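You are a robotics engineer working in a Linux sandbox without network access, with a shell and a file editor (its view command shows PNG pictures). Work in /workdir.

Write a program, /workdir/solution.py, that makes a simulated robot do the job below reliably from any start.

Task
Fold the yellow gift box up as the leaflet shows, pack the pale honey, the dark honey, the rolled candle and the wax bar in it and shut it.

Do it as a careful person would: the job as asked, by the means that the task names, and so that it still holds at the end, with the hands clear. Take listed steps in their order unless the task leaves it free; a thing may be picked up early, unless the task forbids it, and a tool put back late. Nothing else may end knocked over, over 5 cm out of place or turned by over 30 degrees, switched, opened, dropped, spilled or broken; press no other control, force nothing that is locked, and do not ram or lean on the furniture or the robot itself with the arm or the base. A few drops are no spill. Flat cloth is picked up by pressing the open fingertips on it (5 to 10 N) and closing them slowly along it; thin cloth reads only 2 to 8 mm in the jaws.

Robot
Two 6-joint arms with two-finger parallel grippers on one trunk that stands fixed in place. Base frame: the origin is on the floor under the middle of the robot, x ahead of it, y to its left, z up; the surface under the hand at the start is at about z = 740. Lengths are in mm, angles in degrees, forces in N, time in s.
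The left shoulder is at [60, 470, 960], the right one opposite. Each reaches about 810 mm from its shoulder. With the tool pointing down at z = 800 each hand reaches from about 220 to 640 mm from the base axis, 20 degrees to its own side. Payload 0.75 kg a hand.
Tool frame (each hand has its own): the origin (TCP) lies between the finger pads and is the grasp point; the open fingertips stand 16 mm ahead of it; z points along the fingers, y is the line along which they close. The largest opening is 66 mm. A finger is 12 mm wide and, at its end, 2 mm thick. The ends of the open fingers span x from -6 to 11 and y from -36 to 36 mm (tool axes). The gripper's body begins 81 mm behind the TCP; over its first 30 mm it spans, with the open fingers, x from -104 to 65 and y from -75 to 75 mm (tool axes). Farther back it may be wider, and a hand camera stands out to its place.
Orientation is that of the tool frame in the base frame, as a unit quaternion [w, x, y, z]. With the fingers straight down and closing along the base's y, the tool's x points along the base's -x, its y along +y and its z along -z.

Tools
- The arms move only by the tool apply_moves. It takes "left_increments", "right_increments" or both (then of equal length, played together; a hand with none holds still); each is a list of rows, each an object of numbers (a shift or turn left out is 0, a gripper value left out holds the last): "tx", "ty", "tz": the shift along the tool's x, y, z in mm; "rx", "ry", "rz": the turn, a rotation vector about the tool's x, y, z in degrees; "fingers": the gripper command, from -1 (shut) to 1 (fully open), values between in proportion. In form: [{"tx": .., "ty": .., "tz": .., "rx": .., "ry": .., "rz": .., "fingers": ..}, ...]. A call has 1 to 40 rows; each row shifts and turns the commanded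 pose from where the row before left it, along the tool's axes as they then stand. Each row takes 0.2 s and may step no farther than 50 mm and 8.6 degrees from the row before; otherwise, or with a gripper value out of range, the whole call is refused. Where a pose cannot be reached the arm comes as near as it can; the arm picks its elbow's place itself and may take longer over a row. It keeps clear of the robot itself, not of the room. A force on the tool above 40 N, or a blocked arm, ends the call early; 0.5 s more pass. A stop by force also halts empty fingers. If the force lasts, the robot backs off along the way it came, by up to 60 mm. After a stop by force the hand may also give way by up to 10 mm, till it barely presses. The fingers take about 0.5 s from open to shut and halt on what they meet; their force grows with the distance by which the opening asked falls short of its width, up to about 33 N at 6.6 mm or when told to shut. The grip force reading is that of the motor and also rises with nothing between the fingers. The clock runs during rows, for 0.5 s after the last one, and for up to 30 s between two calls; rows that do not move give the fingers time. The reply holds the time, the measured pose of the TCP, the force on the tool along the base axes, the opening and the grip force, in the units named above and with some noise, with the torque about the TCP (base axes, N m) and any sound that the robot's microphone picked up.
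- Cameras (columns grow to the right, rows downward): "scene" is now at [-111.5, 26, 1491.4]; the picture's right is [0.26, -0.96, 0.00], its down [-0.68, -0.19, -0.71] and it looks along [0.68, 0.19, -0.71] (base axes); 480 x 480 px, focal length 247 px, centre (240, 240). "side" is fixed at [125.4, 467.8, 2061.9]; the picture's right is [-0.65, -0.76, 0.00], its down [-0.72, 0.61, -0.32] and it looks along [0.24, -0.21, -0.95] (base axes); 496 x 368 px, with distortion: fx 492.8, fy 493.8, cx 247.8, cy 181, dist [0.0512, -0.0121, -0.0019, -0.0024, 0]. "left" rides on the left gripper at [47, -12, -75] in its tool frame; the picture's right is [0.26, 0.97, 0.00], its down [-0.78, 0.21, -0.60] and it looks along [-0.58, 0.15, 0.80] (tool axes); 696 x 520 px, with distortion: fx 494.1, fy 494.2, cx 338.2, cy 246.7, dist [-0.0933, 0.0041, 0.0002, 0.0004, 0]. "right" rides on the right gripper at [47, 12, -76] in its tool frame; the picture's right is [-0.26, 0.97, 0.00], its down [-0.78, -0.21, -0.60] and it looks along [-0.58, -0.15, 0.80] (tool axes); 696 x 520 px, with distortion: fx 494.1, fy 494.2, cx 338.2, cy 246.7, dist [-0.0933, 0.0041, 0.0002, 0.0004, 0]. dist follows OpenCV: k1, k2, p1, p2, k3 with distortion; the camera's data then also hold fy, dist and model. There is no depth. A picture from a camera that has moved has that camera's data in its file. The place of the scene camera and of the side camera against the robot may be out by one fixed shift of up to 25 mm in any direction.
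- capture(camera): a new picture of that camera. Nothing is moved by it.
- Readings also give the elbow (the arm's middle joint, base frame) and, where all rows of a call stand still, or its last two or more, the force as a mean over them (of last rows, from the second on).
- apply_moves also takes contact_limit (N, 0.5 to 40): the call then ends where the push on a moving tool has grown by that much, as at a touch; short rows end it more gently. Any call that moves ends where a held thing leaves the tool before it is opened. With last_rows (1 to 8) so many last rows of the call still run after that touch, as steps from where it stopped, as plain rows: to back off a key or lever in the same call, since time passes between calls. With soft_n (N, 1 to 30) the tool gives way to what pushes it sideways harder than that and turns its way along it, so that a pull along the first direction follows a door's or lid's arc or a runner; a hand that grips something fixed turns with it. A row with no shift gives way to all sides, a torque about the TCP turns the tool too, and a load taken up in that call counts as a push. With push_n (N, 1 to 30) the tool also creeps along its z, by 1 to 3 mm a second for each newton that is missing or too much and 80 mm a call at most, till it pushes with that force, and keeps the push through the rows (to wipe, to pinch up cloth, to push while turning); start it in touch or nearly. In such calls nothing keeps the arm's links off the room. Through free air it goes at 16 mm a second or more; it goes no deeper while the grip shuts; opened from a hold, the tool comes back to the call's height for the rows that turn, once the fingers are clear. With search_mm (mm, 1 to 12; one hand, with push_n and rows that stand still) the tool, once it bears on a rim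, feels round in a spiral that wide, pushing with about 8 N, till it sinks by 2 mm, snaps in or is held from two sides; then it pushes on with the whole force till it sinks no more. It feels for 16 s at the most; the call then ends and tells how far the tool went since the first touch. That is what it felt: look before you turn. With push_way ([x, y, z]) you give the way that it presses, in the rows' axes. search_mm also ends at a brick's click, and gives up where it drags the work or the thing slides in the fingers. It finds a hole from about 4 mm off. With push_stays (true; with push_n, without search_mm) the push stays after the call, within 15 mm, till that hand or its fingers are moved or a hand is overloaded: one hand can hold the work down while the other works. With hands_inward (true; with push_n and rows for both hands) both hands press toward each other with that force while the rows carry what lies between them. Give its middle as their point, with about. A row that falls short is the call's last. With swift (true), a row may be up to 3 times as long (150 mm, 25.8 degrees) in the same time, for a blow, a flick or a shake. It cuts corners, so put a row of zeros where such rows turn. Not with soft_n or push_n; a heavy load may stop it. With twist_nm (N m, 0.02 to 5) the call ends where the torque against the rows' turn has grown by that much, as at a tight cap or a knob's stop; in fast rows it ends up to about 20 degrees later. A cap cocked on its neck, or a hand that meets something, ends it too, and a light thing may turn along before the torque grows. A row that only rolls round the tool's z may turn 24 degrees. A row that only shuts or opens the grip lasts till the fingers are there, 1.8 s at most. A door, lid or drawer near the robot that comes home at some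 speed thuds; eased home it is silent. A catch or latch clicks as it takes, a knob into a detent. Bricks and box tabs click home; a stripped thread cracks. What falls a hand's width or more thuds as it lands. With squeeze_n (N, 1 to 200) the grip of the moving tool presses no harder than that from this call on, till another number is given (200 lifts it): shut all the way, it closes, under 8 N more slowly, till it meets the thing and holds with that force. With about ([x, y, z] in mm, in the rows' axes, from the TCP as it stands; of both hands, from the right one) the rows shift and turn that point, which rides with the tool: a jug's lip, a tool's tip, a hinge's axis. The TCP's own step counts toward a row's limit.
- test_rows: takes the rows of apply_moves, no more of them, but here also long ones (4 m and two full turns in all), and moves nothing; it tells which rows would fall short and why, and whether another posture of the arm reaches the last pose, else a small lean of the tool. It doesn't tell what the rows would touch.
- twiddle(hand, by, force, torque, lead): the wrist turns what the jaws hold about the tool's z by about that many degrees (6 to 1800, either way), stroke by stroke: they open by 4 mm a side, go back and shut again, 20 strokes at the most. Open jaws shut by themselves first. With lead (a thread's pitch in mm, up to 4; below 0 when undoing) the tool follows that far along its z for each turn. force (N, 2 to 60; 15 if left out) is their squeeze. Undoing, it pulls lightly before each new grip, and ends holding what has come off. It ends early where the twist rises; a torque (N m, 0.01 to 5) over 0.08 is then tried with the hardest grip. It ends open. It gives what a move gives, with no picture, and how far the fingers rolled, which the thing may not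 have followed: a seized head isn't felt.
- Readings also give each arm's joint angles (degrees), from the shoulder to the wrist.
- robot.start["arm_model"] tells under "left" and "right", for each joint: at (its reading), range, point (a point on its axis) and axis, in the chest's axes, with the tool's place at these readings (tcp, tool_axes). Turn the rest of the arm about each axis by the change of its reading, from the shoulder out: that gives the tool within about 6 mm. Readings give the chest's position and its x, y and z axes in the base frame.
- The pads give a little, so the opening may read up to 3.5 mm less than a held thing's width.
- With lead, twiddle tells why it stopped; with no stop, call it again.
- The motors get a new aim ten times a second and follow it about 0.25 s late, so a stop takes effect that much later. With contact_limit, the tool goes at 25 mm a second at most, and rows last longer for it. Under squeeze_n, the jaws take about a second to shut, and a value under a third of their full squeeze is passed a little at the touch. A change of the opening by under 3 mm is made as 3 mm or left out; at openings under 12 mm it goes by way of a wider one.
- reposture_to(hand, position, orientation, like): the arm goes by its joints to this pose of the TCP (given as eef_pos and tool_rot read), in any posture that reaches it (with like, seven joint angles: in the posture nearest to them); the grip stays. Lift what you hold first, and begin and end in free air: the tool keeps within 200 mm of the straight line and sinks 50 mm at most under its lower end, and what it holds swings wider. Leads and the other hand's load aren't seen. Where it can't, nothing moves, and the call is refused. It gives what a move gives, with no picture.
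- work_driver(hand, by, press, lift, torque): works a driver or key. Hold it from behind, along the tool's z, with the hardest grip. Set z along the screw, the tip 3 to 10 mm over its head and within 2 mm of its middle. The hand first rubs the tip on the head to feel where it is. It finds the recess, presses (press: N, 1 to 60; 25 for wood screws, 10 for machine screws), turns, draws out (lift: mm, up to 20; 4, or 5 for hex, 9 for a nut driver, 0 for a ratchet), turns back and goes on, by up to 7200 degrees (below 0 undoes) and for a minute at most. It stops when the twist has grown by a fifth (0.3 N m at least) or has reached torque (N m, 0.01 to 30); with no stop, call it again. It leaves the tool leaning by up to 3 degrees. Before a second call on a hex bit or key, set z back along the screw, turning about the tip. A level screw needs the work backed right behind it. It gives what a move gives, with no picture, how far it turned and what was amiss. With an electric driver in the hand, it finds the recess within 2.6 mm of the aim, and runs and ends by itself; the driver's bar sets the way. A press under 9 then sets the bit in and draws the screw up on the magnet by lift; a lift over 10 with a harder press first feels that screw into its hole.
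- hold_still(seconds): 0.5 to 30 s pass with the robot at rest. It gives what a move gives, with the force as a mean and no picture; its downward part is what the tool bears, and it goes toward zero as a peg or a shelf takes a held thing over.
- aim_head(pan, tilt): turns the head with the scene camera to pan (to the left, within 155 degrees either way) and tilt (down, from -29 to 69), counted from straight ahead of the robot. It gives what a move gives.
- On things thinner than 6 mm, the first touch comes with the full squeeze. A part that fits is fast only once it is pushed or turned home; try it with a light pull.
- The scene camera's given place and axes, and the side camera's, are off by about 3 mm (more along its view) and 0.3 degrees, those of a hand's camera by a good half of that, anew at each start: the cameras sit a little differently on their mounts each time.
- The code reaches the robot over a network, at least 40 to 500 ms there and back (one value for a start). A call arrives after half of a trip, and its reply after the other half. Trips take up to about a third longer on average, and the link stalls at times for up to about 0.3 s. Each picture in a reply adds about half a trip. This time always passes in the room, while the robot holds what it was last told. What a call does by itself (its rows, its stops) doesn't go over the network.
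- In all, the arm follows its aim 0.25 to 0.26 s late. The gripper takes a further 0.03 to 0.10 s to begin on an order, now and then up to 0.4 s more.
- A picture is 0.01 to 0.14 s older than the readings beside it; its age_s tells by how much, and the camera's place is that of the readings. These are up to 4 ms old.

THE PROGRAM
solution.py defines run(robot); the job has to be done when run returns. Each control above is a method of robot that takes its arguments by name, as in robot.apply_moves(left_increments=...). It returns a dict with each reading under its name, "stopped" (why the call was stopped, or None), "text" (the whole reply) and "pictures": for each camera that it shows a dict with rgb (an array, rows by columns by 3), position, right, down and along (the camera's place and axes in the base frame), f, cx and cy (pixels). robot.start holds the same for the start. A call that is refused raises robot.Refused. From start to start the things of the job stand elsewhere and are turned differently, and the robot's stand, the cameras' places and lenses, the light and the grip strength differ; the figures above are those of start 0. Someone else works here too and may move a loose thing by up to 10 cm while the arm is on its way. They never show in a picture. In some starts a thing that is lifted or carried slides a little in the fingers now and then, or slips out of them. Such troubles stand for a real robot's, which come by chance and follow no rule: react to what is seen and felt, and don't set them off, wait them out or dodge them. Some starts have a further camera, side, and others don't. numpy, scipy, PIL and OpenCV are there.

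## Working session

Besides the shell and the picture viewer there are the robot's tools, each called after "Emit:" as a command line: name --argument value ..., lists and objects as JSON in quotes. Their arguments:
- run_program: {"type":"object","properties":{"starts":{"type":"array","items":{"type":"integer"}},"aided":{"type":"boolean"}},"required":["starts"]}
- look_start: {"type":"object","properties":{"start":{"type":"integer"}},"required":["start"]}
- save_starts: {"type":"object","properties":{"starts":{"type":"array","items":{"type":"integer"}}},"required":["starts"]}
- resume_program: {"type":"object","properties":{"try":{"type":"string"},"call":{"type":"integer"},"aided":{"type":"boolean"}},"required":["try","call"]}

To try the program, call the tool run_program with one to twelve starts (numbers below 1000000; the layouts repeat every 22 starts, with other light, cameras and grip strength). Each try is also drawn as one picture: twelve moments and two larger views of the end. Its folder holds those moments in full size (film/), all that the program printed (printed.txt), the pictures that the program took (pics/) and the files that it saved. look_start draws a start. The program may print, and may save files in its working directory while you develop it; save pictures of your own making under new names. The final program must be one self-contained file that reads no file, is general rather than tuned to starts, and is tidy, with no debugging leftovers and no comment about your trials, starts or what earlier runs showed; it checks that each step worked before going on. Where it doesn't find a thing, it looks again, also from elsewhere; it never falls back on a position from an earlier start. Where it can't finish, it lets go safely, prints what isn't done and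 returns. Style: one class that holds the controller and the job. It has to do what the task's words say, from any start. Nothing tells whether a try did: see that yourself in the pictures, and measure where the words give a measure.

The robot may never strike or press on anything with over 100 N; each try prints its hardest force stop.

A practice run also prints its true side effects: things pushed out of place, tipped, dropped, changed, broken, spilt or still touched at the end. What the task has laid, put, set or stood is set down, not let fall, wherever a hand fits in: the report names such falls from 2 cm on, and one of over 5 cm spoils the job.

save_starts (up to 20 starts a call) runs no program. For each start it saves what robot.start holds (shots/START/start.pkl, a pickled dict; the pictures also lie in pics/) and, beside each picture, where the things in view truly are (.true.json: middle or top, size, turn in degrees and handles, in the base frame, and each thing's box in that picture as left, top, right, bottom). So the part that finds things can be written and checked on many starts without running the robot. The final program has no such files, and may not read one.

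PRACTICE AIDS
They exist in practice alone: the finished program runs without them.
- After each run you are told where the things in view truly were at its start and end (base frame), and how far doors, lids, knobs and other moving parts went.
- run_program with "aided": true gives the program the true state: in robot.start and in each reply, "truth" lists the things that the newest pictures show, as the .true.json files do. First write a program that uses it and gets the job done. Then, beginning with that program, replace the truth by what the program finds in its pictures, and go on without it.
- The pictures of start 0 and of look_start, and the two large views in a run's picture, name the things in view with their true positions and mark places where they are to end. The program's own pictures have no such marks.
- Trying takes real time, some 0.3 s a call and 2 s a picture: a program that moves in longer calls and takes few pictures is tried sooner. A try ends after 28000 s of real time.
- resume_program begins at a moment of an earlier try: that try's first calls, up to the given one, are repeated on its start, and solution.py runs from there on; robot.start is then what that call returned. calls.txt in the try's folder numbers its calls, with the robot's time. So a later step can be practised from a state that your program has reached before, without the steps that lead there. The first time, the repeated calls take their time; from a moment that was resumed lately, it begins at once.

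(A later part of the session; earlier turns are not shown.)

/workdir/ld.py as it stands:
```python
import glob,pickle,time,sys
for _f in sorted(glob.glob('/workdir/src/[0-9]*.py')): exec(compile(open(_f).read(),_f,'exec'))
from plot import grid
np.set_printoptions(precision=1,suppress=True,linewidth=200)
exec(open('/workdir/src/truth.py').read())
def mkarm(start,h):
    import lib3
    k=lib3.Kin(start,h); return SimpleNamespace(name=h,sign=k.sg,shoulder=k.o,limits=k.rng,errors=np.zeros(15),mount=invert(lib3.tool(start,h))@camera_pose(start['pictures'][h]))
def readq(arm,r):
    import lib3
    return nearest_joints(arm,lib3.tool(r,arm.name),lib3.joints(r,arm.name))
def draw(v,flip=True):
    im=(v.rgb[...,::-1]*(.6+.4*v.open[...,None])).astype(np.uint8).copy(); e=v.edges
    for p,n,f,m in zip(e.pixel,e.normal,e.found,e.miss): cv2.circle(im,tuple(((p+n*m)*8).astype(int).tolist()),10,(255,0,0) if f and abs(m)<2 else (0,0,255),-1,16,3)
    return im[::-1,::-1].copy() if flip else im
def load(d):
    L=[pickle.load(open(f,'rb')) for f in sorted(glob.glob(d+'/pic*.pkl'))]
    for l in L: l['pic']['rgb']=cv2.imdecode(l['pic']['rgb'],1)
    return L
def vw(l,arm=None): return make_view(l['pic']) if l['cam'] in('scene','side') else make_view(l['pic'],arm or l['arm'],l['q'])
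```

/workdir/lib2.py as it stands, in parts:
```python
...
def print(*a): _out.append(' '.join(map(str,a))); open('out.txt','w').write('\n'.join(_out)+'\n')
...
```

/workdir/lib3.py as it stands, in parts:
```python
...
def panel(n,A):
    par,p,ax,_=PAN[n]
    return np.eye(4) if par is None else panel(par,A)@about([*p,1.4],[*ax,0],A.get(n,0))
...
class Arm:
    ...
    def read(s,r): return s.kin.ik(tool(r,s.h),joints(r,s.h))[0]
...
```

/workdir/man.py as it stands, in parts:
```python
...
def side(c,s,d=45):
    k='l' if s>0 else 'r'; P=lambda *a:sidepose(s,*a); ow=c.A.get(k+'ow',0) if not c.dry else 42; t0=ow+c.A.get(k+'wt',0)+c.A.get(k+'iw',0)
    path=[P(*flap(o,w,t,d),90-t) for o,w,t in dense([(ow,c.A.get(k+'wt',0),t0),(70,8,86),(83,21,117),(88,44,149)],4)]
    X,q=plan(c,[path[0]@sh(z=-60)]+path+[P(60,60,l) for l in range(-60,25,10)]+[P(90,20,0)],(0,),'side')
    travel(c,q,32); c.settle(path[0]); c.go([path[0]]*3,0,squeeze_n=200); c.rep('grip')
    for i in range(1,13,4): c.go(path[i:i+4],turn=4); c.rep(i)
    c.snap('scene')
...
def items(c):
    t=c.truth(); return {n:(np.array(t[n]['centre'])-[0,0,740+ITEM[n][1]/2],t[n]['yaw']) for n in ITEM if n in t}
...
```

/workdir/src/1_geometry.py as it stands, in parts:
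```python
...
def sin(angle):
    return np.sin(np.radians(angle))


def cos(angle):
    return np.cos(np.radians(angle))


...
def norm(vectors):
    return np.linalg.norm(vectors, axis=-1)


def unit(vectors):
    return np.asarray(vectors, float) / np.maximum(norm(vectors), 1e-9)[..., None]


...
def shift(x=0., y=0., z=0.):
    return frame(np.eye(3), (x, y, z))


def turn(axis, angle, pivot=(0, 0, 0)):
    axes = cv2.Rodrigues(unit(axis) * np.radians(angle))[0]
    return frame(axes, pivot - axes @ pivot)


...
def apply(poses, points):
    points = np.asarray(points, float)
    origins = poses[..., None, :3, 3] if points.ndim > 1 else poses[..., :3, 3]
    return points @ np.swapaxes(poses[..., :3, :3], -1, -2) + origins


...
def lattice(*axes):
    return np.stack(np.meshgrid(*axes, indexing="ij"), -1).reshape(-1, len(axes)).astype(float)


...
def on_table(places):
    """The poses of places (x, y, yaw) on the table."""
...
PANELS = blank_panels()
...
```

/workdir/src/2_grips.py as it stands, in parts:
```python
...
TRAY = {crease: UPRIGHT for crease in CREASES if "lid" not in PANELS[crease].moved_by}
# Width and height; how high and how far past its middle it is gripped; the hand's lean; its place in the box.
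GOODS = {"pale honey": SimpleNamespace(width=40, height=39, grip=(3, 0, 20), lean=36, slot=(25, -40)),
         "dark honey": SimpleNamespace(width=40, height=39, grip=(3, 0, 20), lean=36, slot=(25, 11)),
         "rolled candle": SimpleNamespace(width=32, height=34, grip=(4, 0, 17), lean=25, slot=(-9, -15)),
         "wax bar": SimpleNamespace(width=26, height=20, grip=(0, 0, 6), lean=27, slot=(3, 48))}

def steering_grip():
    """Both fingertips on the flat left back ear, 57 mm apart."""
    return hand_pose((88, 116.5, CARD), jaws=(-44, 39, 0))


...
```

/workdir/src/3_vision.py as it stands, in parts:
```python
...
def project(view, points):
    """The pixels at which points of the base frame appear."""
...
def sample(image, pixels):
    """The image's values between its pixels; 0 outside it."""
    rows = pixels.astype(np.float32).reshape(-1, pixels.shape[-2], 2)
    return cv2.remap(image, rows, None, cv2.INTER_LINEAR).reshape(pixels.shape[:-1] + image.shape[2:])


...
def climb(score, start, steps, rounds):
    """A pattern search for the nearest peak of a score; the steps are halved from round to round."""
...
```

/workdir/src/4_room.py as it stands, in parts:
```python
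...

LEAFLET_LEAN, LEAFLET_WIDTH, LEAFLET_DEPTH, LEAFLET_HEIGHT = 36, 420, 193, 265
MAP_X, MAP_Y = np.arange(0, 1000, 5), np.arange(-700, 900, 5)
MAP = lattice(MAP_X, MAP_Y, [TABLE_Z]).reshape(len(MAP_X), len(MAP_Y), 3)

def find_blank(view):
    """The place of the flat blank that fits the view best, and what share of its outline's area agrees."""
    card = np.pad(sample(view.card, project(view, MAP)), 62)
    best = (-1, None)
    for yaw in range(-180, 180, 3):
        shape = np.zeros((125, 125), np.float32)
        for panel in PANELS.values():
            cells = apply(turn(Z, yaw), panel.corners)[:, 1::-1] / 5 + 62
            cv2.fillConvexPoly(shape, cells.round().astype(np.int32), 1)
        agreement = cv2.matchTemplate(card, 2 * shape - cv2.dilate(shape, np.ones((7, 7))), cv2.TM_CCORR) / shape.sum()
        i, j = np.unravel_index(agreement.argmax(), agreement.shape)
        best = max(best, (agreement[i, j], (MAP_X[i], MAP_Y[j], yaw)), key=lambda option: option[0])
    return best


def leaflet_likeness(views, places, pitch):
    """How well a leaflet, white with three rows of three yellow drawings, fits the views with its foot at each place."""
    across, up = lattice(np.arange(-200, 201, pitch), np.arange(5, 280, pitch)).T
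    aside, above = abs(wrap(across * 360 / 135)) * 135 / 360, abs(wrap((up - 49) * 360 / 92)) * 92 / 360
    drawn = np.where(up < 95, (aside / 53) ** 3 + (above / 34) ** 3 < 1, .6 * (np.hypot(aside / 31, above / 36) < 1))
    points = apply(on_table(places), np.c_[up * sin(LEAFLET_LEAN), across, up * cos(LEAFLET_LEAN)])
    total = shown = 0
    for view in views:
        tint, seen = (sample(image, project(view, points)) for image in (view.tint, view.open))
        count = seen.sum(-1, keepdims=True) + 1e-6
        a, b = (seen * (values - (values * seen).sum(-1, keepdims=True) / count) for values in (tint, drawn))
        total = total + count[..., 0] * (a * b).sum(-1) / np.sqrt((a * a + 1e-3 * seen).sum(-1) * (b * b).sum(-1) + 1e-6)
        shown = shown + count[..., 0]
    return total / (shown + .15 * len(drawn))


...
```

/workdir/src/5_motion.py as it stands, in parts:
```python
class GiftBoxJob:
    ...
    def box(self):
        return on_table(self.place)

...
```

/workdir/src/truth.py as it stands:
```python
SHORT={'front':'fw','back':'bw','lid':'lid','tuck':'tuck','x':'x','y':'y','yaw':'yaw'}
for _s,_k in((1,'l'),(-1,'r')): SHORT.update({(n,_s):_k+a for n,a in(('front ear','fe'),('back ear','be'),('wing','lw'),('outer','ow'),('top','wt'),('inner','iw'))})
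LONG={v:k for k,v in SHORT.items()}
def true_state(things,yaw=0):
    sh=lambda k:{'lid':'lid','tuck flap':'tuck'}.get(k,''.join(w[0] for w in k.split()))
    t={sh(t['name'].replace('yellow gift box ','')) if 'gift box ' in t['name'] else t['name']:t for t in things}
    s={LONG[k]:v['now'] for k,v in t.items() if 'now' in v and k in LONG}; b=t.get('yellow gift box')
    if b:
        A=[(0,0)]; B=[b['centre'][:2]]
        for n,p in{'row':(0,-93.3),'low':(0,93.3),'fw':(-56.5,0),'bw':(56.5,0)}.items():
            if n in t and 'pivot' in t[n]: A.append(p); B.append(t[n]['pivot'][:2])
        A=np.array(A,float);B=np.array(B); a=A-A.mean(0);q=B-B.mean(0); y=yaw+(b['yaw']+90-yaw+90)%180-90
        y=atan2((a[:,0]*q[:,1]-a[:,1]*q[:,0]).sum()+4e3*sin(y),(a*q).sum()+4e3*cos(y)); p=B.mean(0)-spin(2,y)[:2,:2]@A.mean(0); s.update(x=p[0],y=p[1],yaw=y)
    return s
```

```bash
cd /workdir && sed -n 95,232p lib3.py | cut -c1-330; cat job.txt; ls runs | tail -12; ls data
```

```text
        for n in PAN:
            if n in skip and k[0]=='f': continue
            d=pdist(ap(inv(panel(n,A)),P),PAN[n][3]).min()
            if d<lim: out[k+'/'+n]=int(round(d))
    return out
SAG=np.array([0,.166,.134,.6,.4,0]); FR0=np.array([.21,.63,.46,.2,.29,.31]); FR1=np.array([0,.083,0,.107,.18,0]); STIFF=np.array([2.5,4.2,7,.8,2.5,.5])
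class Arm:
    def __init__(s,start,h):
        s.h=h; s.kin=Kin(start,h); s.cmd=tool(start,h); s.cam=inv(s.cmd)@campose(start['pictures'][h]); s.loose=True
        s.off=np.zeros(6); s.shift=np.zeros(3); s.bias=np.zeros(6); s.q=s.read(start); s.dir=np.zeros(6); s.f=1
    def tip(s,q): return T(p=s.shift)@s.kin.fk(q+s.off)@TIP
    def solve(s,G,q):
        q,e=s.kin.ik(T(p=-s.shift)@G@inv(TIP),q+s.off); return q-s.off,e
    def read(s,r): return s.kin.ik(tool(r,s.h),joints(r,s.h))[0]
    def lead(s,q,F=None):
        t=torq(s.kin,q); d=(FR0+FR1*np.abs(t))*s.dir+s.bias
        if F is not None:
            M,P,A=s.kin.chain(q); Jp=np.radians(np.cross(A,(M@TIP)[:3,3]-P)).T; give=Jp.T*.0573/STIFF[:,None]
            d=d+give@(np.array(F,float)-np.linalg.solve(Jp@give,Jp@d))
        return d-SAG*t
    def row(s,q,f,F=None):
        s.dir=np.clip(s.dir+(q-s.est)/(.06 if F is None else .4),-1,1); s.est=s.q=q
        G=s.kin.fk(q+s.lead(q,F)); D=inv(s.cmd)@G; n=int(max(np.linalg.norm(D[:3,3])/48,np.linalg.norm(lg(D[:3,:3]))/8.4))+1; out=[]; A=s.cmd
        for i in range(1,n+1):
            M=lerp(A,G,i/n); D=inv(s.cmd)@M; s.cmd=M
            out.append(dict(zip(('tx','ty','tz','rx','ry','rz','fingers'),map(float,np.r_[D[:3,3],lg(D[:3,:3]),f]))))
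        s.f=f; return out
def short(k): return {'lid':'lid','tuck flap':'tuck','lid flap':'tuck'}.get(k,''.join(w[0] for w in k.split()))
PIV={'row':(0,-93.3),'low':(0,93.3),'fw':(-56.5,0),'bw':(56.5,0)}
class C:
    v=0
    def __init__(s,robot,state=None):
        s.r=robot; s.last=robot.start; s.log=[]; s.n=0; s.states={}; s.A={}; s.h='L'; s.slip=np.zeros(3); s.corr=np.zeros(3); s.F=np.zeros(3); s.dry=type(robot).__name__=='Mock'
        if state:
            d,s.box,s.A=pickle.loads(state); s.a={}
            for h in d: s.a[h]=a=Arm.__new__(Arm); a.__dict__=d[h]; a.kin=Kin(robot.start,a.h)
        else: s.a={h[0].upper():Arm(robot.start,h) for h in('left','right')}
    @property
    def arm(s): return s.a[s.h]
    def now(s): return inv(s.box)@s.arm.tip(s.arm.read(s.last))
    def aim(s): return inv(s.box)@s.arm.tip(s.arm.q)
    def width(s): return s.last[s.arm.h+'_gripper_width']
    def path(s,Gs,step=25,turn=5.5):
        a=s.arm; A=s.aim(); q=a.q; out=[]
        for G in Gs:
            n=int(max(1,np.ceil(np.linalg.norm(G[:3,3]-A[:3,3])/step-1e-3),np.ceil(np.linalg.norm(lg(A[:3,:3].T@G[:3,:3]))/turn-1e-3)))
            for i in range(1,n+1):
                q1,e=a.solve(s.box@lerp(A,G,i/n),q); m=int(np.ceil(np.abs(q1-q).max()/(1.6*turn)+1e-6))
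                out+=[q+(q1-q)*j/m for j in range(1,m+1)]; q=q1
                if e>1: say('unreachable',q,round(e))
            A=G
        return out
    def play(s,qs,w=None,F=None,learn=False,late=False,**k):
        a=s.arm; q0=a.read(s.last); a.est=(q0 if F is None else a.q).copy(); F=None if F is None else s.box[:3,:3]@F
        fs=np.full(len(qs),a.f) if w is None else np.interp(np.linspace(0,1,len(qs)+1)[1:],np.linspace(0,1,np.size(w)),np.minimum(np.atleast_1d(w)/33-1,1))
        if late: qs=list(qs)+[qs[-1]]; fs=np.r_[a.f,fs]
        rows=[r for q,f in zip(qs,fs) for r in a.row(q,f,F)]
        for i in range(0,len(rows),40):
            s.last=s.r.apply_moves(**{a.h+'_increments':rows[i:i+40]},**k); s.n+=1
            if 'out of reach' in s.last['text']: s.last['stopped']=s.last['text'].split('out of reach')[1][30:]
            if s.last['stopped']:
                say(s.n,'STOP',s.last['stopped'][:110]); a.q=a.read(s.last); a.cmd=tool(s.last,a.h); a.bias=a.bias-a.lead(a.q); a.loose=True; break
        if learn:
            q1=a.read(s.last); a.bias+=np.where((np.abs(q1-q0)>.25)|((a.q-q1)*a.dir>0),.7,0)*(a.q-q1)
        s.keep()
        ex=[l for l in s.last['text'].split('\n') if l and not l.startswith(('left','right','clock','chest','head','stop'))]
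        if ex: say(s.n,'text:',ex)
    def go(s,Gs,w=None,step=25,turn=5.5,**k): s.play(s.path([Gs] if isinstance(Gs,np.ndarray) else Gs,step,turn),w,**k)
    def settle(s,G,w=None,n=2):
        s.go(G,w); G=G if isinstance(G,np.ndarray) else G[-1]
        for _ in range(n):
            if np.linalg.norm(s.now()[:3,3]-G[:3,3])<1.0: break
            a=s.arm; e=a.q-a.read(s.last); a.bias+=np.where(e*a.dir>0,.8,0)*e; s.go(G)
        if not s.arm.loose: s.arm.bias*=.5
    def press(s,F,**k):
        a=s.arm; a.dir[1:3]=np.clip(a.kin.jac(a.q)[1][:3].T@s.box[:3,:3]@F*.0573,-1,1)[1:3]; s.play([a.q]*2,F=F,**k)
    def bear(s,Gs,F,w=None,**k):
        """in firm contact: the path rides on where the tip has really got to"""
        a=s.arm; F=np.array(F,float); s.go([T(p=s.slip)@G for G in Gs],w,turn=3,F=F+s.corr,**k)
        if s.dry: return
        if s.last['stopped']: s.slip=(s.now()-Gs[-1])[:3,3]; a.bias*=0; return
        s.slip=(s.now()-Gs[-1])[:3,3]; a.q=a.solve(s.box@T(p=s.slip)@Gs[-1],a.q)[0]
        s.F=-s.box[:3,:3].T@s.last[a.h+'_force']; s.corr[2]=np.clip(s.corr[2]+.4*(F-s.F)[2],-8,8)
    def grip(s,w,**k):
        a=s.arm; a.f=min(1,w/33-1); s.last=s.r.apply_moves(**{a.h+'_increments':[dict(fingers=a.f)]},**k); s.n+=1; s.keep()
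    def wait(s,t): s.last=s.r.hold_still(seconds=t); s.n+=1; s.keep()
    def best(s,Gs,flips=(0,1)):
        """flip and start posture with the widest joint margins along the poses"""
        a=s.arm; out=[]
        for f in flips:
            for b in(1,-1):
                q=np.zeros(6); qs=[]
                for G in Gs:
                    G=T(p=-a.shift)@s.box@G@(FLIP if f else np.eye(4))@inv(TIP); q,e=a.kin.ik(G,q,(b,)); qs.append(q)
                qs=np.array(qs); m=min((qs-a.kin.rng[:,0]).min(),(a.kin.rng[:,1]-qs).min(),np.abs(qs[:,4]).min(),qs[:,2].min()-15); out.append((m-.01*np.abs(qs[:,3]).max(),f,qs-a.off))
        return max(out,key=lambda o:o[0])
    def jump(s,G,like=None):
        a=s.arm; q,e=a.solve(s.box@G,a.q if like is None else np.array(like,float)); a.bias=np.zeros(6); a.dir=np.zeros(6); qc=q+a.lead(q); M=a.kin.fk(qc)
        s.last=s.r.reposture_to(hand=a.h,position=M[:3,3].tolist(),orientation=np.roll(Rot.from_matrix(M[:3,:3]).as_quat(),1).tolist(),like=np.insert(qc,2,0).tolist()); s.n+=1
        a.cmd=M; a.q=q; a.loose=False; s.keep()
        if e>1 or s.last['stopped'] or np.abs(a.read(s.last)-q).max()>3: say('jump',q,e,a.read(s.last)-q,s.last['stopped'])
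    def swing(s,q1,w=None):
        """by the joints, in free air"""
        q=s.arm.q; n=int(np.ceil(np.abs(q1-q).max()/1.5))+1; qs=[]; A=s.arm.kin.fk(q)
        for i in range(1,n+1):
            qi=q+(q1-q)*i/n; G=s.arm.kin.fk(qi)
            if i==n or np.linalg.norm(G[:3,3]-A[:3,3])>22 or np.linalg.norm(lg(A[:3,:3].T@G[:3,:3]))>4.5: qs.append(qi); A=G
        s.play(qs,w)
    def keep(s): s.states[s.n]=pickle.dumps(({h:{k:v for k,v in a.__dict__.items() if k!='kin'} for h,a in s.a.items()},s.box,s.A)); pickle.dump(s.states,open('states.pkl','wb'))
    def truth(s): return {short(t['name'].replace('yellow gift box ','')) if 'gift box ' in t['name'] else t['name']:t for t in s.last.get('truth',[])}
    def rep(s,tag=''):
        t=s.truth(); b=t.get('yellow gift box'); B=inv(s.box); A={k:round(v['now']) for k,v in t.items() if 'now' in v}
        ch={k:v for k,v in A.items() if abs(v-s.A.get(k,0))>1.5}; s.A.update(ch); yaw=np.degrees(np.arctan2(s.box[1,0],s.box[0,0]))
        say(s.n,tag,s.aim()[:3,3].round(),'e',(s.now()-s.aim())[:3,3],'F',(B[:3,:3]@s.last[s.arm.h+'_force']).round(),'w',s.width(),'g',round(s.last[s.arm.h+'_grasp_force']),'box',*((ap(B,b['centre']).round(),int((b['yaw']+90-yaw+90)%180-90),b['tilt']) if b else ''),' '.join(f'{k}={v}' for k,v in ch.items())); s.keep()
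    def snap(s,c,tag=''):
        r=s.r.capture(camera=c); s.n+=1; p=dict(r['pictures'][c]); s.last=dict(s.last,truth=r.get('truth',[]))
        s.log.append(dict(tag=tag,cam=c,pic=p,read={k:v for k,v in s.last.items() if k!='pictures'},n=s.n,box=s.box,tip=s.box@s.now(),A=dict(s.A))); s.keep()
        pickle.dump(dict(log=s.log),open('log.pkl','wb')); return p
    def rebox(s):
        if s.dry: return
        t=s.truth(); A=[(0,0)]; b=t['yellow gift box']; Bq=[b['centre'][:2]]
        for n,p in PIV.items():
            if n in t: A.append(p); Bq.append(t[n]['pivot'][:2])
        A=np.array(A,float);Bq=np.array(Bq); a=A-A.mean(0);q=Bq-Bq.mean(0); num=(a[:,0]*q[:,1]-a[:,1]*q[:,0]).sum(); den=(a*q).sum(); y=np.radians(b['yaw']+90)
        if np.cos(y)*s.box[0,0]+np.sin(y)*s.box[1,0]<0: y+=np.pi
        R=Rz(np.degrees(np.arctan2(num+1e4*np.sin(y),den+1e4*np.cos(y)))); s.box=T(R,np.r_[Bq.mean(0)-R[:2,:2]@A.mean(0),740]); s.keep()
def resume(robot,run,n):
    import glob
    c=C(robot,pickle.load(open(glob.glob(f'/workdir/runs/{run:03d}_*/states.pkl')[0],'rb'))[n]); c.n=n
    if c.dry:
        for a in c.a.values(): M=a.cmd; robot.reposture_to(a.h,M[:3,3],np.roll(Rot.from_matrix(M[:3,:3]).as_quat(),1),list(np.insert(a.q,2,0)))
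    return c
def start0(robot):
    if 'left' not in robot.start['pictures']: robot.start['pictures']=pickle.load(open('/workdir/shots/0/start.pkl','rb'))['pictures']
    c=C(robot); c.box=T(Rz(-14.45),[401,294,740])
    c.a['L'].off=np.array([-.21,-.02,.08,0,1.49,-1.39]); c.a['L'].shift=np.array([4.4,-1.1,0])
    c.a['R'].off=np.array([-.71,-.29,.12,1.76,.97,1.24])
    return c
def job(robot):
    c=start0(robot); c.jump(c.aim())
    steer(c,T(Rz(30),[375,400,740])); frontwall(c); backwall(c,T(Rz(25),[370,390,740])); carry(c,T(Rz(-12),[415,395,740]))
    for n in('lfe','rfe','rbe','lbe'): ear(c,n)
    for s in(-1,1): rock(c,s,T(Rz(-12),[415,395,740]))
091_start0
092_start0
093_start0
094_start0
095_start0
096_start0
097_start1
097_start11
097_start12
097_start15
097_start6
097_start7
003.pkl
096.pkl
097_start1
097_start11
097_start12
097_start15
097_start6
097_start7
rooms.pkl
```

```bash
cd /workdir && ls runs/096_start0 | head; tail -22 runs/096_start0/solution.py 2>/dev/null | cut -c1-400; grep -E "steered|^[0-9]+ (lbe|lfe|rfe|rbe|off|carry|rock|seat|tucked|click|pale|dark|rolled|wax|anchor|crease|back) " runs/096_start0/out.txt | sed 's/  */ /g' | cut -c1-200
```

```text
calls.txt
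film
film.png
log.pkl
out.txt
pics
printed.txt
solution.py
states.pkl
    for a,b in zip(K,K[1:]):
        ps=[P(k) for k in dense([a,b],7)]; c.go([p[0]@X for p in ps[1:]],[p[1] for p in ps],late=True); c.rep(b[:2])
        if b[0]==66: c.snap('scene')
        if b[0]==55: need(c,'lid',40)
    c.box=c.box@sh(12); G,w=vee(66,ta); l0=np.degrees(np.arctan2(G[0,2],-G[2,2]))
    Q=lambda ph,l,w:T(Ry(-l),ap(panel('lid',dict(bw=89.3,lid=ph)),[229.2-42,0,0]))@pose([-w/2,0,0],jaw=[1,0,0])@X
    script(c,Q,[(66,l0,w),(70,l0-8,66),(82,-2,66),(89,-8,66)]); c.press([0,0,-10]); c.snap('scene'); c.rep('press'); c.go(sh(z=100)@c.aim()); c.snap('scene'); c.snap('left'); c.wait(10); see(c)
W=T(Rz(-10),[415,390,740])
def see(c,tag=''):
    c.snap('side',tag); c.rep(tag); c.rebox(); t=c.last['truth']; c.log.pop()
    if not tag or c.h!='L': return
    az=np.degrees(np.arctan2(c.box[1,3]-470,c.box[0,3]-60))
    for da,d,z in((-8,95,260),(25,110,330)):
        G=inv(c.box)@T(Rz(az+da),c.box[:3,3])@pose([-d,0,z]); q=c.arm.solve(c.box@G,np.array([0,0,90,0,90,0]))[0]
        travel(c,q,66); c.snap('left',tag); c.log[-1]['truth']=t+c.last['truth']
def job(robot):
    c=start0(robot); c.jump(c.aim())
    steer(c,T(Rz(30),[385,340,740])); wall(c,'lbe',W); need(c,'bw',80); wall(c,'lfe',c.box); need(c,'fw',80); carry(c,W)
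    for n in('rfe','lfe','rbe','lbe'): ear(c,n)
    for s in(-1,1): rock(c,s,W)
    seat(c,1); side(c,1); tuckin(c,1); side(c,-1); tuckin(c,-1); carry(c,T(Rz(20),[415,380,740]),Y=0); c.it={}; pack(c); carry(c,T(Rz(-25),[365,280,740]),Y=0)
    anchor(c); wing(c,-1); see(c,'wing'); need(c,'rlw',87); wing(c,1); crease(c,b=25); unanchor(c); see(c,'crease'); shut(c,c.A.get('tuck',0) if not c.dry else 52); see(c,'shut')
15 steered [ 88. 116. 63.] e [ 1.5 0.2 -0.7] F [-2. -0. -6.] w 57.1 g 0 box [ 0. -15. 2.] -1 0 
36 lbe [ 85. 115. 80.] e [ 0.5 1.7 -1.3] F [ 7. -5. -3.] w 65.9 g 0 box [ 1. -1. 2.] 0 0 lbe=26
57 back [ 55. 122. 43.] e [ 0.1 0.1 -0.4] F [-8. -4. 4.] w 1.8 g 33 box [-10. -3. 15.] -7 6 lbe=6 lwt=3 bw=92
60 off [ 54. 169. 80.] e [ 0. -0.4 -2.6] F [-8. -6. 2.] w 29.9 g 0 box [-9. -3. 1.] -7 0 lbe=4 lwt=1 low=0 bw=84
79 lfe [-85. 114. 80.] e [-5.6 -5.4 -9.6] F [ 1. -0. -6.] w 65.5 g 0 box [-1. -8. 1.] 1 0 lfe=24 bw=82
96 back [-55. 122. 43.] e [ 0.6 0.2 -1. ] F [ 5. 6. -5.] w 1.8 g 34 box [ 8. -3. 7.] 4 3 lfe=4 low=2 fw=90
99 off [-54. 169. 80.] e [-1.5 -0.1 -1.8] F [-5. -7. 3.] w 29.9 g 0 box [ 8. -3. 1.] 4 0 low=0 fw=85
119 carry [-65. -35. 101.] e [ 1.9 -0.8 -1.8] F [ 1. 1. -6.] w 29.9 g 0 box [2. 0. 1.] 0 0 
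147 rfe [ -20. -122. 106.] e [ 2.7 -1. -0.4] F [-0. 0. -4.] w 23.9 g 0 box [ 2. -3. 2.] -1 0 rfe=85
175 lfe [-19. 118. 107.] e [ 2.5 -1.1 -0.4] F [ 1. 0. -4.] w 23.9 g 0 box [2. 4. 1.] 0 0 lfe=85
203 rbe [ 20. -119. 110.] e [ 1.2 -0.8 0.4] F [ 0. -0. -5.] w 24.7 g 0 box [3. 4. 1.] 0 0 rbe=74
231 lbe [ 21. 116. 110.] e [ 1. 2.3 -0.6] F [ 0. 0. -5.] w 24.7 g 0 box [ 2. -4. 2.] 0 0 lbe=77
251 back [-57. 20. 21.] e [-1. -0.3 -0.1] F [-6. -4. 7.] w 2.0 g 33 box [-1. -1. 2.] 0 0 fw=90 rfe=86 row=44
254 rock [-60. 54. 94.] e [ 0.3 0.5 -0.3] F [ 1. -1. -6.] w 29.9 g 0 box [ 0. -1. 1.] 0 0 fw=85
274 back [-57. -20. 21.] e [1.4 0.1 1.3] F [-6. 3. 6.] w 1.8 g 33 box [2. 1. 3.] 0 1 fw=90 lfe=86 low=44
277 rock [-60. -54. 94.] e [ 2. -0.5 0.9] F [ 0. 1. -6.] w 29.9 g 0 box [3. 2. 1.] 0 0 fw=85
297 seat [-11. 92. 93.] e [-0.6 0.7 -1.8] F [ 6. 3. -4.] w 29.9 g 0 box [ 7. -2. 1.] 4 0 lbe=78 bw=84
334 tucked [-8. 90. 92.] e [1.5 0.1 0.4] F [ 0. 1. -6.] w 41.0 g 0 box [ 1. -4. 1.] 0 0 
371 tucked [ -8. -90. 92.] e [-1.8 -1.4 1. ] F [ 1. 1. -6.] w 40.7 g 0 box [2. 2. 1.] 0 0 
391 carry [-58. 0. 101.] e [-0.3 -1.4 -1.9] F [ 1. 0. -5.] w 29.9 g 0 box [ 1. -0. 1.] -1 0 
435 pale honey [ 8. -200. 98.] e [-0.3 -0.2 1.6] F [-4. 7. 2.] w 46.3 g 0 box [-4. -9. 1.] 2 0 
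464 dark honey [ 8. -200. 98.] e [0.6 0.7 0.9] F [-2. 8. 1.] w 46.4 g 0 box [ 0. -0. 1.] 0 0 
507 rolled candle [ -25. -200. 95.] e [-2.1 1. -1. ] F [-3. 8. 1.] w 38.9 g 0 box [0. 0. 1.] 0 0 
549 wax bar [ -17. -200. 84.] e [1.5 1.4 0.5] F [-3. 9. 1.] w 33.3 g 0 box [-2. 4. 1.] 0 0 
569 carry [-58. 0. 101.] e [ 1.6 -0.1 0.8] F [ 1. 1. -6.] w 29.9 g 0 box [0. 2. 1.] 1 0 
585 anchor [ -5. -79. 68.] e [ 1.2 1.5 -1.1] F [-0. 7. 11.] w 0.0 g 25 box [-0. -0. 1.] 0 0 
586 anchor [ -5. -79. 68.] e [ 1.3 1.3 -1.3] F [-0. 13. 16.] w 0.0 g 24 box [-0. -0. 2.] 0 0 rwt=86 riw=93
598 back [ 10. -80. 141.] e [4. 5.5 4.7] F [-8. 9. 9.] w 2.0 g 34 box [-15. -2. 2.] 10 0 rlw=99 lid=-2 tuck=0
619 back [ 10. 80. 141.] e [-0.2 0.8 -0.9] F [ 5. -1. -1.] w 1.8 g 33 box [-1. 1. 1.] 0 0 llw=92 lid=-1 tuck=1
631 crease [ 15. 0. 167.] e [-1.1 0.7 -0.4] F [-1. 4. 8.] w 2.0 g 34 box [ 0. -1. 1.] 0 0 tuck=99 lid=1
639 crease [ -9. 17. 217.] e [-1. 0.7 -0.7] F [ 7. -2. -2.] w 19.8 g 0 box [ 0. -0. 1.] 0 0 
```

```bash
cd /workdir && cat plot.py | head -30; cat u2.py; python3 - <<'E'
from ld import *
ims=[]
for d in sorted(glob.glob('data/097_*')):
    L=load(d)
    if not ims: print([(l['cam'],l['stack'][-3:]) for l in L]); print({k:v for k,v in L[-1]['things'].items() if 'box' not in k})
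    for i in (11,-1,[j for j,l in enumerate(L) if l['cam']=='scene'][-1]):
        l=L[i]; v=vw(l); c=np.mean([L[-1]['things'][n]['centre'] for n in GOODS],0); p=project(v,c); r=int(105*v.focal[0]/norm(c-v.camera[:3,3]))
        im=cv2.getRectSubPix(v.rgb.astype(np.uint8),(2*r,2*r),tuple(map(float,p)))[...,::-1]; im=im if l['cam']=='scene' else im[::-1,::-1]
        ims.append(cv2.resize(im,(240,240),interpolation=cv2.INTER_CUBIC))
cv2.imwrite('v/a.png',np.hstack([np.vstack(ims[i:i+3]) for i in range(0,18,3)]))
E
```

```text
import numpy as np,cv2
def plot(series,W=400,H=250,title='',dots=False):
    im=np.full((H,W,3),255,np.uint8); cols=[(200,0,0),(0,0,220),(0,150,0),(150,0,150),(0,150,150),(0,0,0)]
    X=np.concatenate([s[0] for s in series]);Y=np.concatenate([s[1] for s in series]); x0,x1,y0,y1=np.nanmin(X),np.nanmax(X),np.nanmin(Y),np.nanmax(Y)
    f=lambda x,y:np.c_[40+(np.asarray(x)-x0)/(x1-x0+1e-9)*(W-50),H-20-(np.asarray(y)-y0)/(y1-y0+1e-9)*(H-40)].astype(np.int32)
    if y0<0<y1: cv2.polylines(im,[f([x0,x1],[0,0])],False,(190,190,190))
    for (x,y),c in zip(series,cols):
        if dots:
            for p in f(x,y): cv2.circle(im,tuple(map(int,p)),2,c,-1)
        else: cv2.polylines(im,[f(x,y)],False,c,1,16)
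    for t,p in((f'{y1:.2f}',(0,25)),(f'{y0:.2f}',(0,H-20)),(f'{x0:.1f}',(40,H-4)),(f'{x1:.1f}',(W-45,H-4)),(title,(80,12))): cv2.putText(im,t,p,0,.4,(0,0,0))
    return im
def grid(ims,n):
    ims=list(ims)
    while len(ims)%n: ims.append(ims[0]*0)
    return np.vstack([np.hstack(ims[r:r+n]) for r in range(0,len(ims),n)])
from ld import *
import json
R=[]; ims=[]
for n in range(20):
    st=pickle.load(open(f'shots/{n}/start.pkl','rb')); th=[t for f in glob.glob(f'shots/{n}/pics/*.true.json') for t in json.load(open(f))['things']]; T=true_state(th); T=np.array([T[k] for k in STATE[:3]])
    t=time.time(); v=make_view(st['pictures']['scene']); s,p=find_blank(v); v.camera=shift(*(T-p)[:2])@v.camera; lf,ls=find_leaflet(v); tb=find_table(v,T[:2])
    print(n,f'{time.time()-t:.1f}s {s:.2f}',p-T,lf,round(ls,2))
    it={t['name']:t for t in th}; P=np.array([it[k]['centre'][:2] for k in('pale honey','dark honey','rolled candle','wax bar') if k in it])
    R.append(dict(box=T,leaflet=lf,table=tb,items=P,board=it.get('honey gift fittings board')))
    im=sample(v.rgb,project(v,MAP)); im[(MAP[...,:2]@tb[:,:2].T+tb[:,2]).max(2)>0]*=(1,.5,1); ims.append(im[150:20:-1,:40:-1,::-1].astype(np.uint8))
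pickle.dump(R,open('data/rooms.pkl','wb')); cv2.imwrite('v/a.png',grid(ims,5))
for r in R:
    if r['board'] and len(r['items'])==4: print(((r['items']-r['board']['centre'][:2])@spin(2,r['board']['yaw'])[:2,:2]).round().ravel(),r['board']['size'])
[('left', ['calibrate', 'photograph', 'snapshot']), ('left', ['calibrate', 'photograph', 'snapshot']), ('left', ['calibrate', 'photograph', 'snapshot']), ('left', ['calibrate', 'photograph', 'snapshot']), ('left', ['calibrate', 'photograph', 'snapshot']), ('left', ['calibrate', 'photograph', 'snapshot']), ('left', ['calibrate', 'photograph', 'snapshot']), ('left', ['job', 'photograph', 'snapshot']), ('left', ['job', 'photograph', 'snapshot']), ('left', ['job', 'photograph', 'snapshot']), ('scene', ['<module>', 'run', 'job']), ('left', ['job', 'photograph', 'snapshot']), ('scene', ['<module>', 'run', 'job']), ('right', ['calibrate', 'photograph', 'snapshot']), ('right', ['calibrate', 'photograph', 'snapshot']), ('right', ['calibrate', 'photograph', 'snapshot']), ('right', ['job', 'photograph', 'snapshot']), ('right', ['job', 'photograph', 'snapshot'])]
{'pale honey': {'name': 'pale honey', 'centre': [541.0, -100.0, 767.0], 'size': [40.0, 40.0, 39.0], 'yaw': 132.0, 'tilt': 0, 'foot_top_z': [748.0, 787.0]}, 'dark honey': {'name': 'dark honey', 'centre': [487.0, -41.0, 767.0], 'size': [40.0, 40.0, 39.0], 'yaw': 132.0, 'tilt': 0, 'foot_top_z': [748.0, 787.0]}, 'rolled candle': {'name': 'rolled candle', 'centre': [615.0, -33.0, 765.0], 'size': [32.0, 32.0, 34.0], 'yaw': 132.0, 'tilt': 0, 'foot_top_z': [748.0, 782.0]}, 'wax bar': {'name': 'wax bar', 'centre': [561.0, 27.0, 758.0], 'size': [44.0, 26.0, 20.0], 'yaw': -138.0, 'tilt': 0, 'foot_top_z': [748.0, 768.0]}, 'honey gift fittings board': {'name': 'honey gift fittings board', 'centre':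 [551.0, -37.0, 744.0], 'size': [160.0, 200.0, 8.0], 'yaw': 132.0, 'tilt': 0, 'foot_top_z': [740.0, 748.0]}}
```

View /workdir/v/a.png

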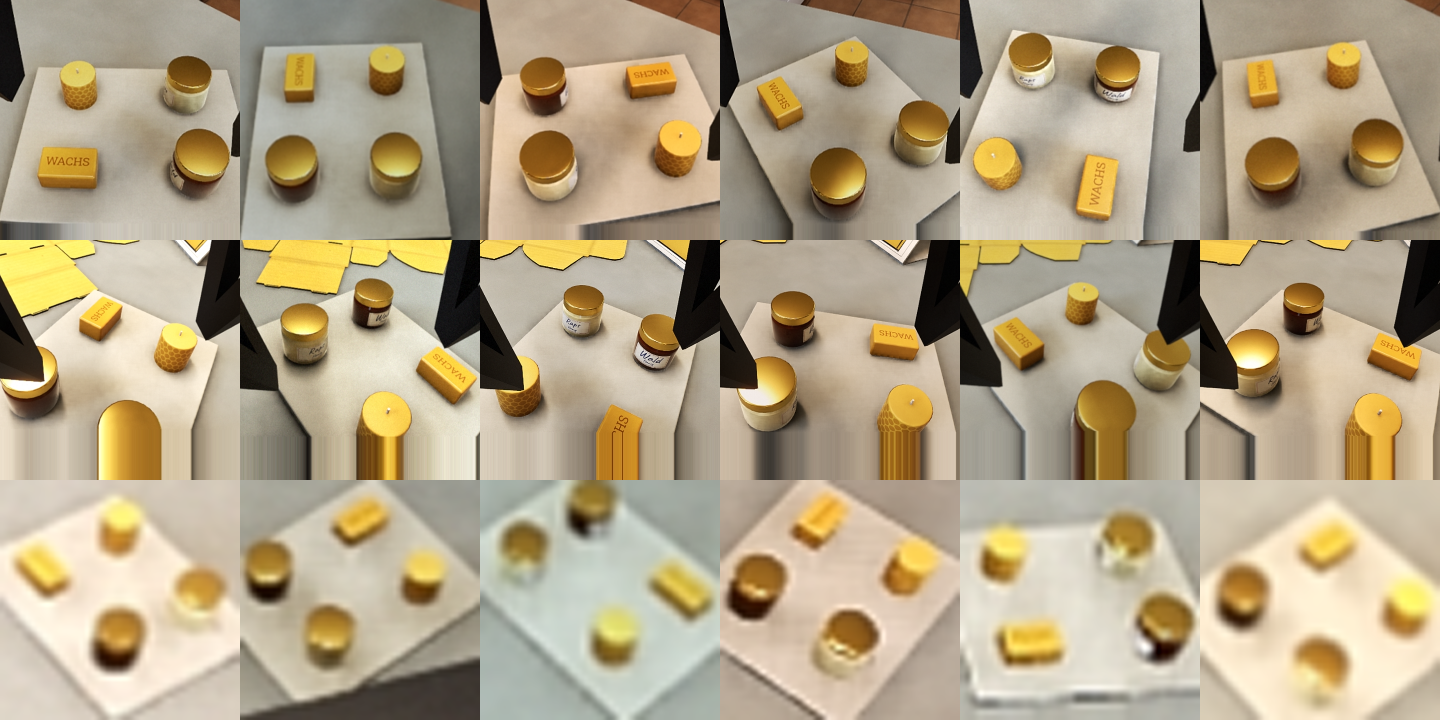

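```bash
cd /workdir && grep -c STOP runs/096_start0/out.txt; python3 - <<'E'
import re
s=open('src/2_grips.py').read()
a=s.index('# Width and height; how high'); b=s.index('def steering_grip')
s=s[:a]+'''

def drum(radius, heights):
    return np.array([(radius * cos(angle), radius * sin(angle), z) for angle, z in lattice(range(0, 360, 15), heights)])


# Each thing's yellow part, its width, where it is gripped, how far the hand leans, and its place in the box.
GOODS = {"pale honey": SimpleNamespace(solid=drum(20, (30, 39)), width=40, grip=(3, 0, 20), lean=36, slot=(25, -40)),
         "dark honey": SimpleNamespace(solid=drum(20, (30, 39)), width=40, grip=(3, 0, 20), lean=36, slot=(25, 11)),
         "rolled candle": SimpleNamespace(solid=drum(16, (0, 34)), width=32, grip=(4, 0, 17), lean=25, slot=(-9, -15)),
         "wax bar": SimpleNamespace(solid=lattice((-22, 22), (-13, 13), (0, 20)), width=26, grip=(0, 0, 6), lean=27, slot=(3, 48))}


'''+s[b:]
open('src/2_grips.py','w').write(s)
s=open('src/4_room.py').read()
a=s.index('def find_blank'); b=s.index('def leaflet_likeness')
s=s[:a]+'''def find_pattern(image, outlines):
    """The place on the map at which flat shapes cover an image's high values best, and how well they do."""
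    image, best = np.pad(image, 62), (None, -np.inf)
    for yaw in range(-180, 180, 3):
        shape = np.zeros((125, 125), np.float32)
        for outline in outlines:
            cv2.fillConvexPoly(shape, (apply(turn(Z, yaw), outline)[:, 1::-1] / 5 + 62).round().astype(np.int32), 1)
        agreement = cv2.matchTemplate(image, 2 * shape - cv2.dilate(shape, np.ones((7, 7))), cv2.TM_CCORR) / shape.sum()
        i, j = np.unravel_index(agreement.argmax(), agreement.shape)
        best = max(best, (np.array([MAP_X[i], MAP_Y[j], yaw], float), agreement[i, j]), key=lambda option: option[1])
    return best


def find_blank(view):
    return find_pattern(sample(view.card, project(view, MAP)), [panel.corners for panel in PANELS.values()])


def yellow_spots(view):
    """A map of how much each place looks like a small yellow thing that stands free."""
    tint = sample(view.tint, project(view, MAP + 35 * Z))
    return cv2.blur(tint, (5, 5)) - cv2.medianBlur((255 * tint).astype(np.uint8), 17) / np.float32(255) * 1.5


def find_board(view):
    """The place of the board, told by the four things on it, and how clearly the three faintest of them show."""
    spots = yellow_spots(view)
    places = lattice(MAP_X[::2], MAP_Y[::2], range(0, 180, 10))
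    cells = (apply(on_table(places), lattice((-40, 40), (-50, 50), [0]))[..., 1::-1] - (MAP_Y[0], MAP_X[0])) / 5
    scores = np.sort(sample(spots, cells.reshape(100, -1, 2)).reshape(-1, 4))[:, :3].mean(1)
    return places[scores.argmax()], scores.max()


def standing(place):
    """The pose of a thing whose foot is at a place (x, y, yaw, height over the table)."""
    return shift(z=place[3]) @ on_table(place[:3])


def outline_match(view, name, place, bands):
    """What share of the outline of a thing's yellow part shows, tested at these distances in pixels to either side."""
    hull = cv2.convexHull(project(view, apply(standing(place), GOODS[name].solid)).astype(np.float32))[:, 0]
    hull = np.vstack([hull, hull[:1]])
    run = np.r_[0, np.cumsum(norm(np.diff(hull, axis=0)))]
    points = np.stack([np.interp(np.linspace(0, run[-1], 60, endpoint=False), run, values) for values in hull.T], 1)
    normals = unit((np.roll(points, -1, 0) - np.roll(points, 1, 0)) @ [[0, -1], [1, 0]])
    inside, outside = (sample(view.yellow, points + way * normals * np.reshape(bands, (-1, 1, 1))) for way in (-1, 1))
    return (np.tanh(3 * (inside - outside) / (inside + 30)) * sample(view.open, points)).mean()


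def is_dark(view, place):
    """Whether the glass of a jar is much darker than what it stands on."""
    def brightness(points):
        points = apply(standing(place), points)
        return sample(view.rgb[..., 1], project(view, points[norm(points - view.camera[:3, 3]).argsort()[:len(points) // 3]]))

    glass = np.concatenate([brightness(drum(19, [z])) for z in (6, 12, 18, 24)])
    return np.percentile(glass, 30) < .42 * np.percentile(brightness(drum(34, [0])), 75)


def find_good(view, name, near, radius):
    """The place of one of the goods within a radius of a point, and how well it matches there."""
    spots = yellow_spots(view)
    peaks = (spots > .08) & (spots == cv2.dilate(spots, np.ones((9, 9)))) & (norm(MAP[..., :2] - near[:2]) < radius)
    best = (None, 0)
    for x, y, _ in MAP[peaks]:
        for height, yaw in lattice((0, BOARD), (0, 60, 120) if name == "wax bar" else [0]):
            place = np.array([x, y, yaw, height])
            for bands, step in ((3, 7, 12), 6), ((1, 2), 1):
                place, score = climb(lambda at: outline_match(view, name, at, bands), place, step * np.array([1, 1, 2, 0]), 3)
            if score > best[1] and ("honey" not in name or is_dark(view, place) == ("dark" in name)):
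                best = place, score
    return best


'''+s[b:]
s=s.replace("LEAFLET_LEAN, LEAFLET_WIDTH","BOARD = 8\nLEAFLET_LEAN, LEAFLET_WIDTH",1)
open('src/4_room.py','w').write(s)
E
cat > u5.py <<'E'
from ld import *
for d in sorted(glob.glob('data/097_*')):
    L=load(d); T=L[-1]['things']; b=T['honey gift fittings board']; v=vw(L[12]); t=time.time(); p,s=find_board(v); print(d[-7:],'board',p-(*b['centre'][:2],b['yaw']%180),round(s,2),round(time.time()-t,1))
    for i in (11,-2):
        v=vw(L[i]); o=[]; t=time.time()
        for n in GOODS:
            p,s=find_good(v,n,np.array(b['centre']),200); others=[find_good(v,n,np.array(T[m]['centre']),30)[1] for m in GOODS if m!=n]
            o.append('None' if p is None else f"{p[:2]-T[n]['centre'][:2]} z{p[3]:.0f} {s:.2f}/{max(others):.2f}"+(f" y{(p[2]-T[n]['yaw']+90)%180-90:.0f}" if 'wax' in n else ''))
        print('  ',' | '.join(o),round(time.time()-t,1))
E
python3 u5.py
```

```text
1
_start1 board [19.  7. -2.] 0.2 0.2
   [-10.   -5.5] z8 0.57/0.43 | [-8.2 -9.5] z0 0.58/0.00 | [-10.   -5.5] z8 0.72/0.30 | [-5.5 -8.2] z0 0.79/0.47 y0 1.6
   [-9.8 -4. ] z8 0.57/0.40 | [-95.5  75.8] z0 0.01/0.00 | [-9.2 -3.2] z8 0.65/0.48 | [-4.8  2.5] z0 0.76/0.44 y0 3.1
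start11 board [24.  8. -1.] 0.25 0.1
   [13.2  3.5] z8 0.59/0.00 | [13.8  3. ] z8 0.83/0.58 | [89.5 31. ] z0 0.70/0.70 | [14.   2.2] z8 0.84/0.54 y0 1.9
   [210.5 113.8] z0 0.40/0.39 | [14.5  6.2] z8 0.84/0.37 | [14.5  4. ] z8 0.68/0.35 | [14.5  5. ] z8 0.73/0.32 y0 2.9
start12 board [26. -7. -5.] 0.38 0.2
   [ -24.8 -118.5] z8 0.39/0.39 | [  3. -10.] z0 0.56/0.00 | [ -2.  -11.5] z0 0.55/0.24 | [  0.  -14.8] z0 0.58/0.27 y-1 2.6
   [ 56.5 -58.2] z0 0.74/0.74 | [-5.2 -4. ] z8 0.74/0.35 | [-5.  -3.5] z8 0.77/0.52 | [-3.  -3.2] z0 0.77/0.39 y-1 2.7
start15 board [17.  7.  3.] 0.18 0.1
   [31.5 65.2] z0 0.67/0.67 | None | [  1.5 -16. ] z0 0.63/0.42 | [  3.2 -11.5] z0 0.70/0.47 y-0 2.2
   [ 89.2 -40.5] z0 0.40/0.40 | [3.  0.8] z0 0.74/0.00 | [ 0.  -4.8] z8 0.78/0.43 | [ 5.8 -1. ] z0 0.69/0.35 y-1 2.1
_start6 board [2. 0. 9.] 0.31 0.1
   [-54.2 -33.8] z8 0.76/0.76 | [-157.8   20. ] z0 0.01/0.00 | [11.5 10. ] z8 0.81/0.42 | [11.5  8.8] z8 0.83/0.44 y1 1.9
   [-58.5 -33.2] z8 0.68/0.68 | [12. 10.] z0 0.68/0.00 | [ 7.8 10.2] z8 0.72/0.46 | [ 8.5 12.5] z0 0.66/0.46 y2 2.2
_start7 board [-3. -6. -4.] 0.19 0.1
   [ 78.8 -72. ] z0 0.41/0.41 | [11.5 -5.2] z0 0.52/0.00 | [ 12.5 -11. ] z0 0.59/0.45 | [14.5 -9. ] z0 0.68/0.42 y0 2.3
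   [ 75.  -75.5] z0 0.37/0.37 | [11.5  4.5] z0 0.73/0.00 | [ 8.  -0.2] z8 0.73/0.38 | [13.8  2. ] z0 0.63/0.34 y-1 1.8
```

```bash
cd /workdir && python3 - <<'E'
from ld import *
ims=[]
for d in sorted(glob.glob('data/097_*')):
    L=load(d); T=L[-1]['things']; v=vw(L[11]); c=np.mean([T[n]['centre'] for n in GOODS],0); p=project(v,c); r=int(115*v.focal[0]/norm(c-v.camera[:3,3]))
    f=lambda im:cv2.resize(cv2.getRectSubPix(np.clip(im,0,255).astype(np.uint8),(2*r,2*r),tuple(map(float,p)))[::-1,::-1],(220,220))
    sp=yellow_spots(v); i,j=int(c[0]/5),int((c[1]+700)/5)
    ims+=[f(v.yellow*1.5),f(v.tint*350*(.5+.5*v.open)),cv2.resize(np.clip(128+sp[i+25:i-25:-1,j+25:j-25:-1]*300,0,255).astype(np.uint8),(220,220),interpolation=0)]
cv2.imwrite('v/a.png',np.hstack([np.vstack(ims[i:i+3]) for i in range(0,18,3)]))
E
```

```text
(no output)
```

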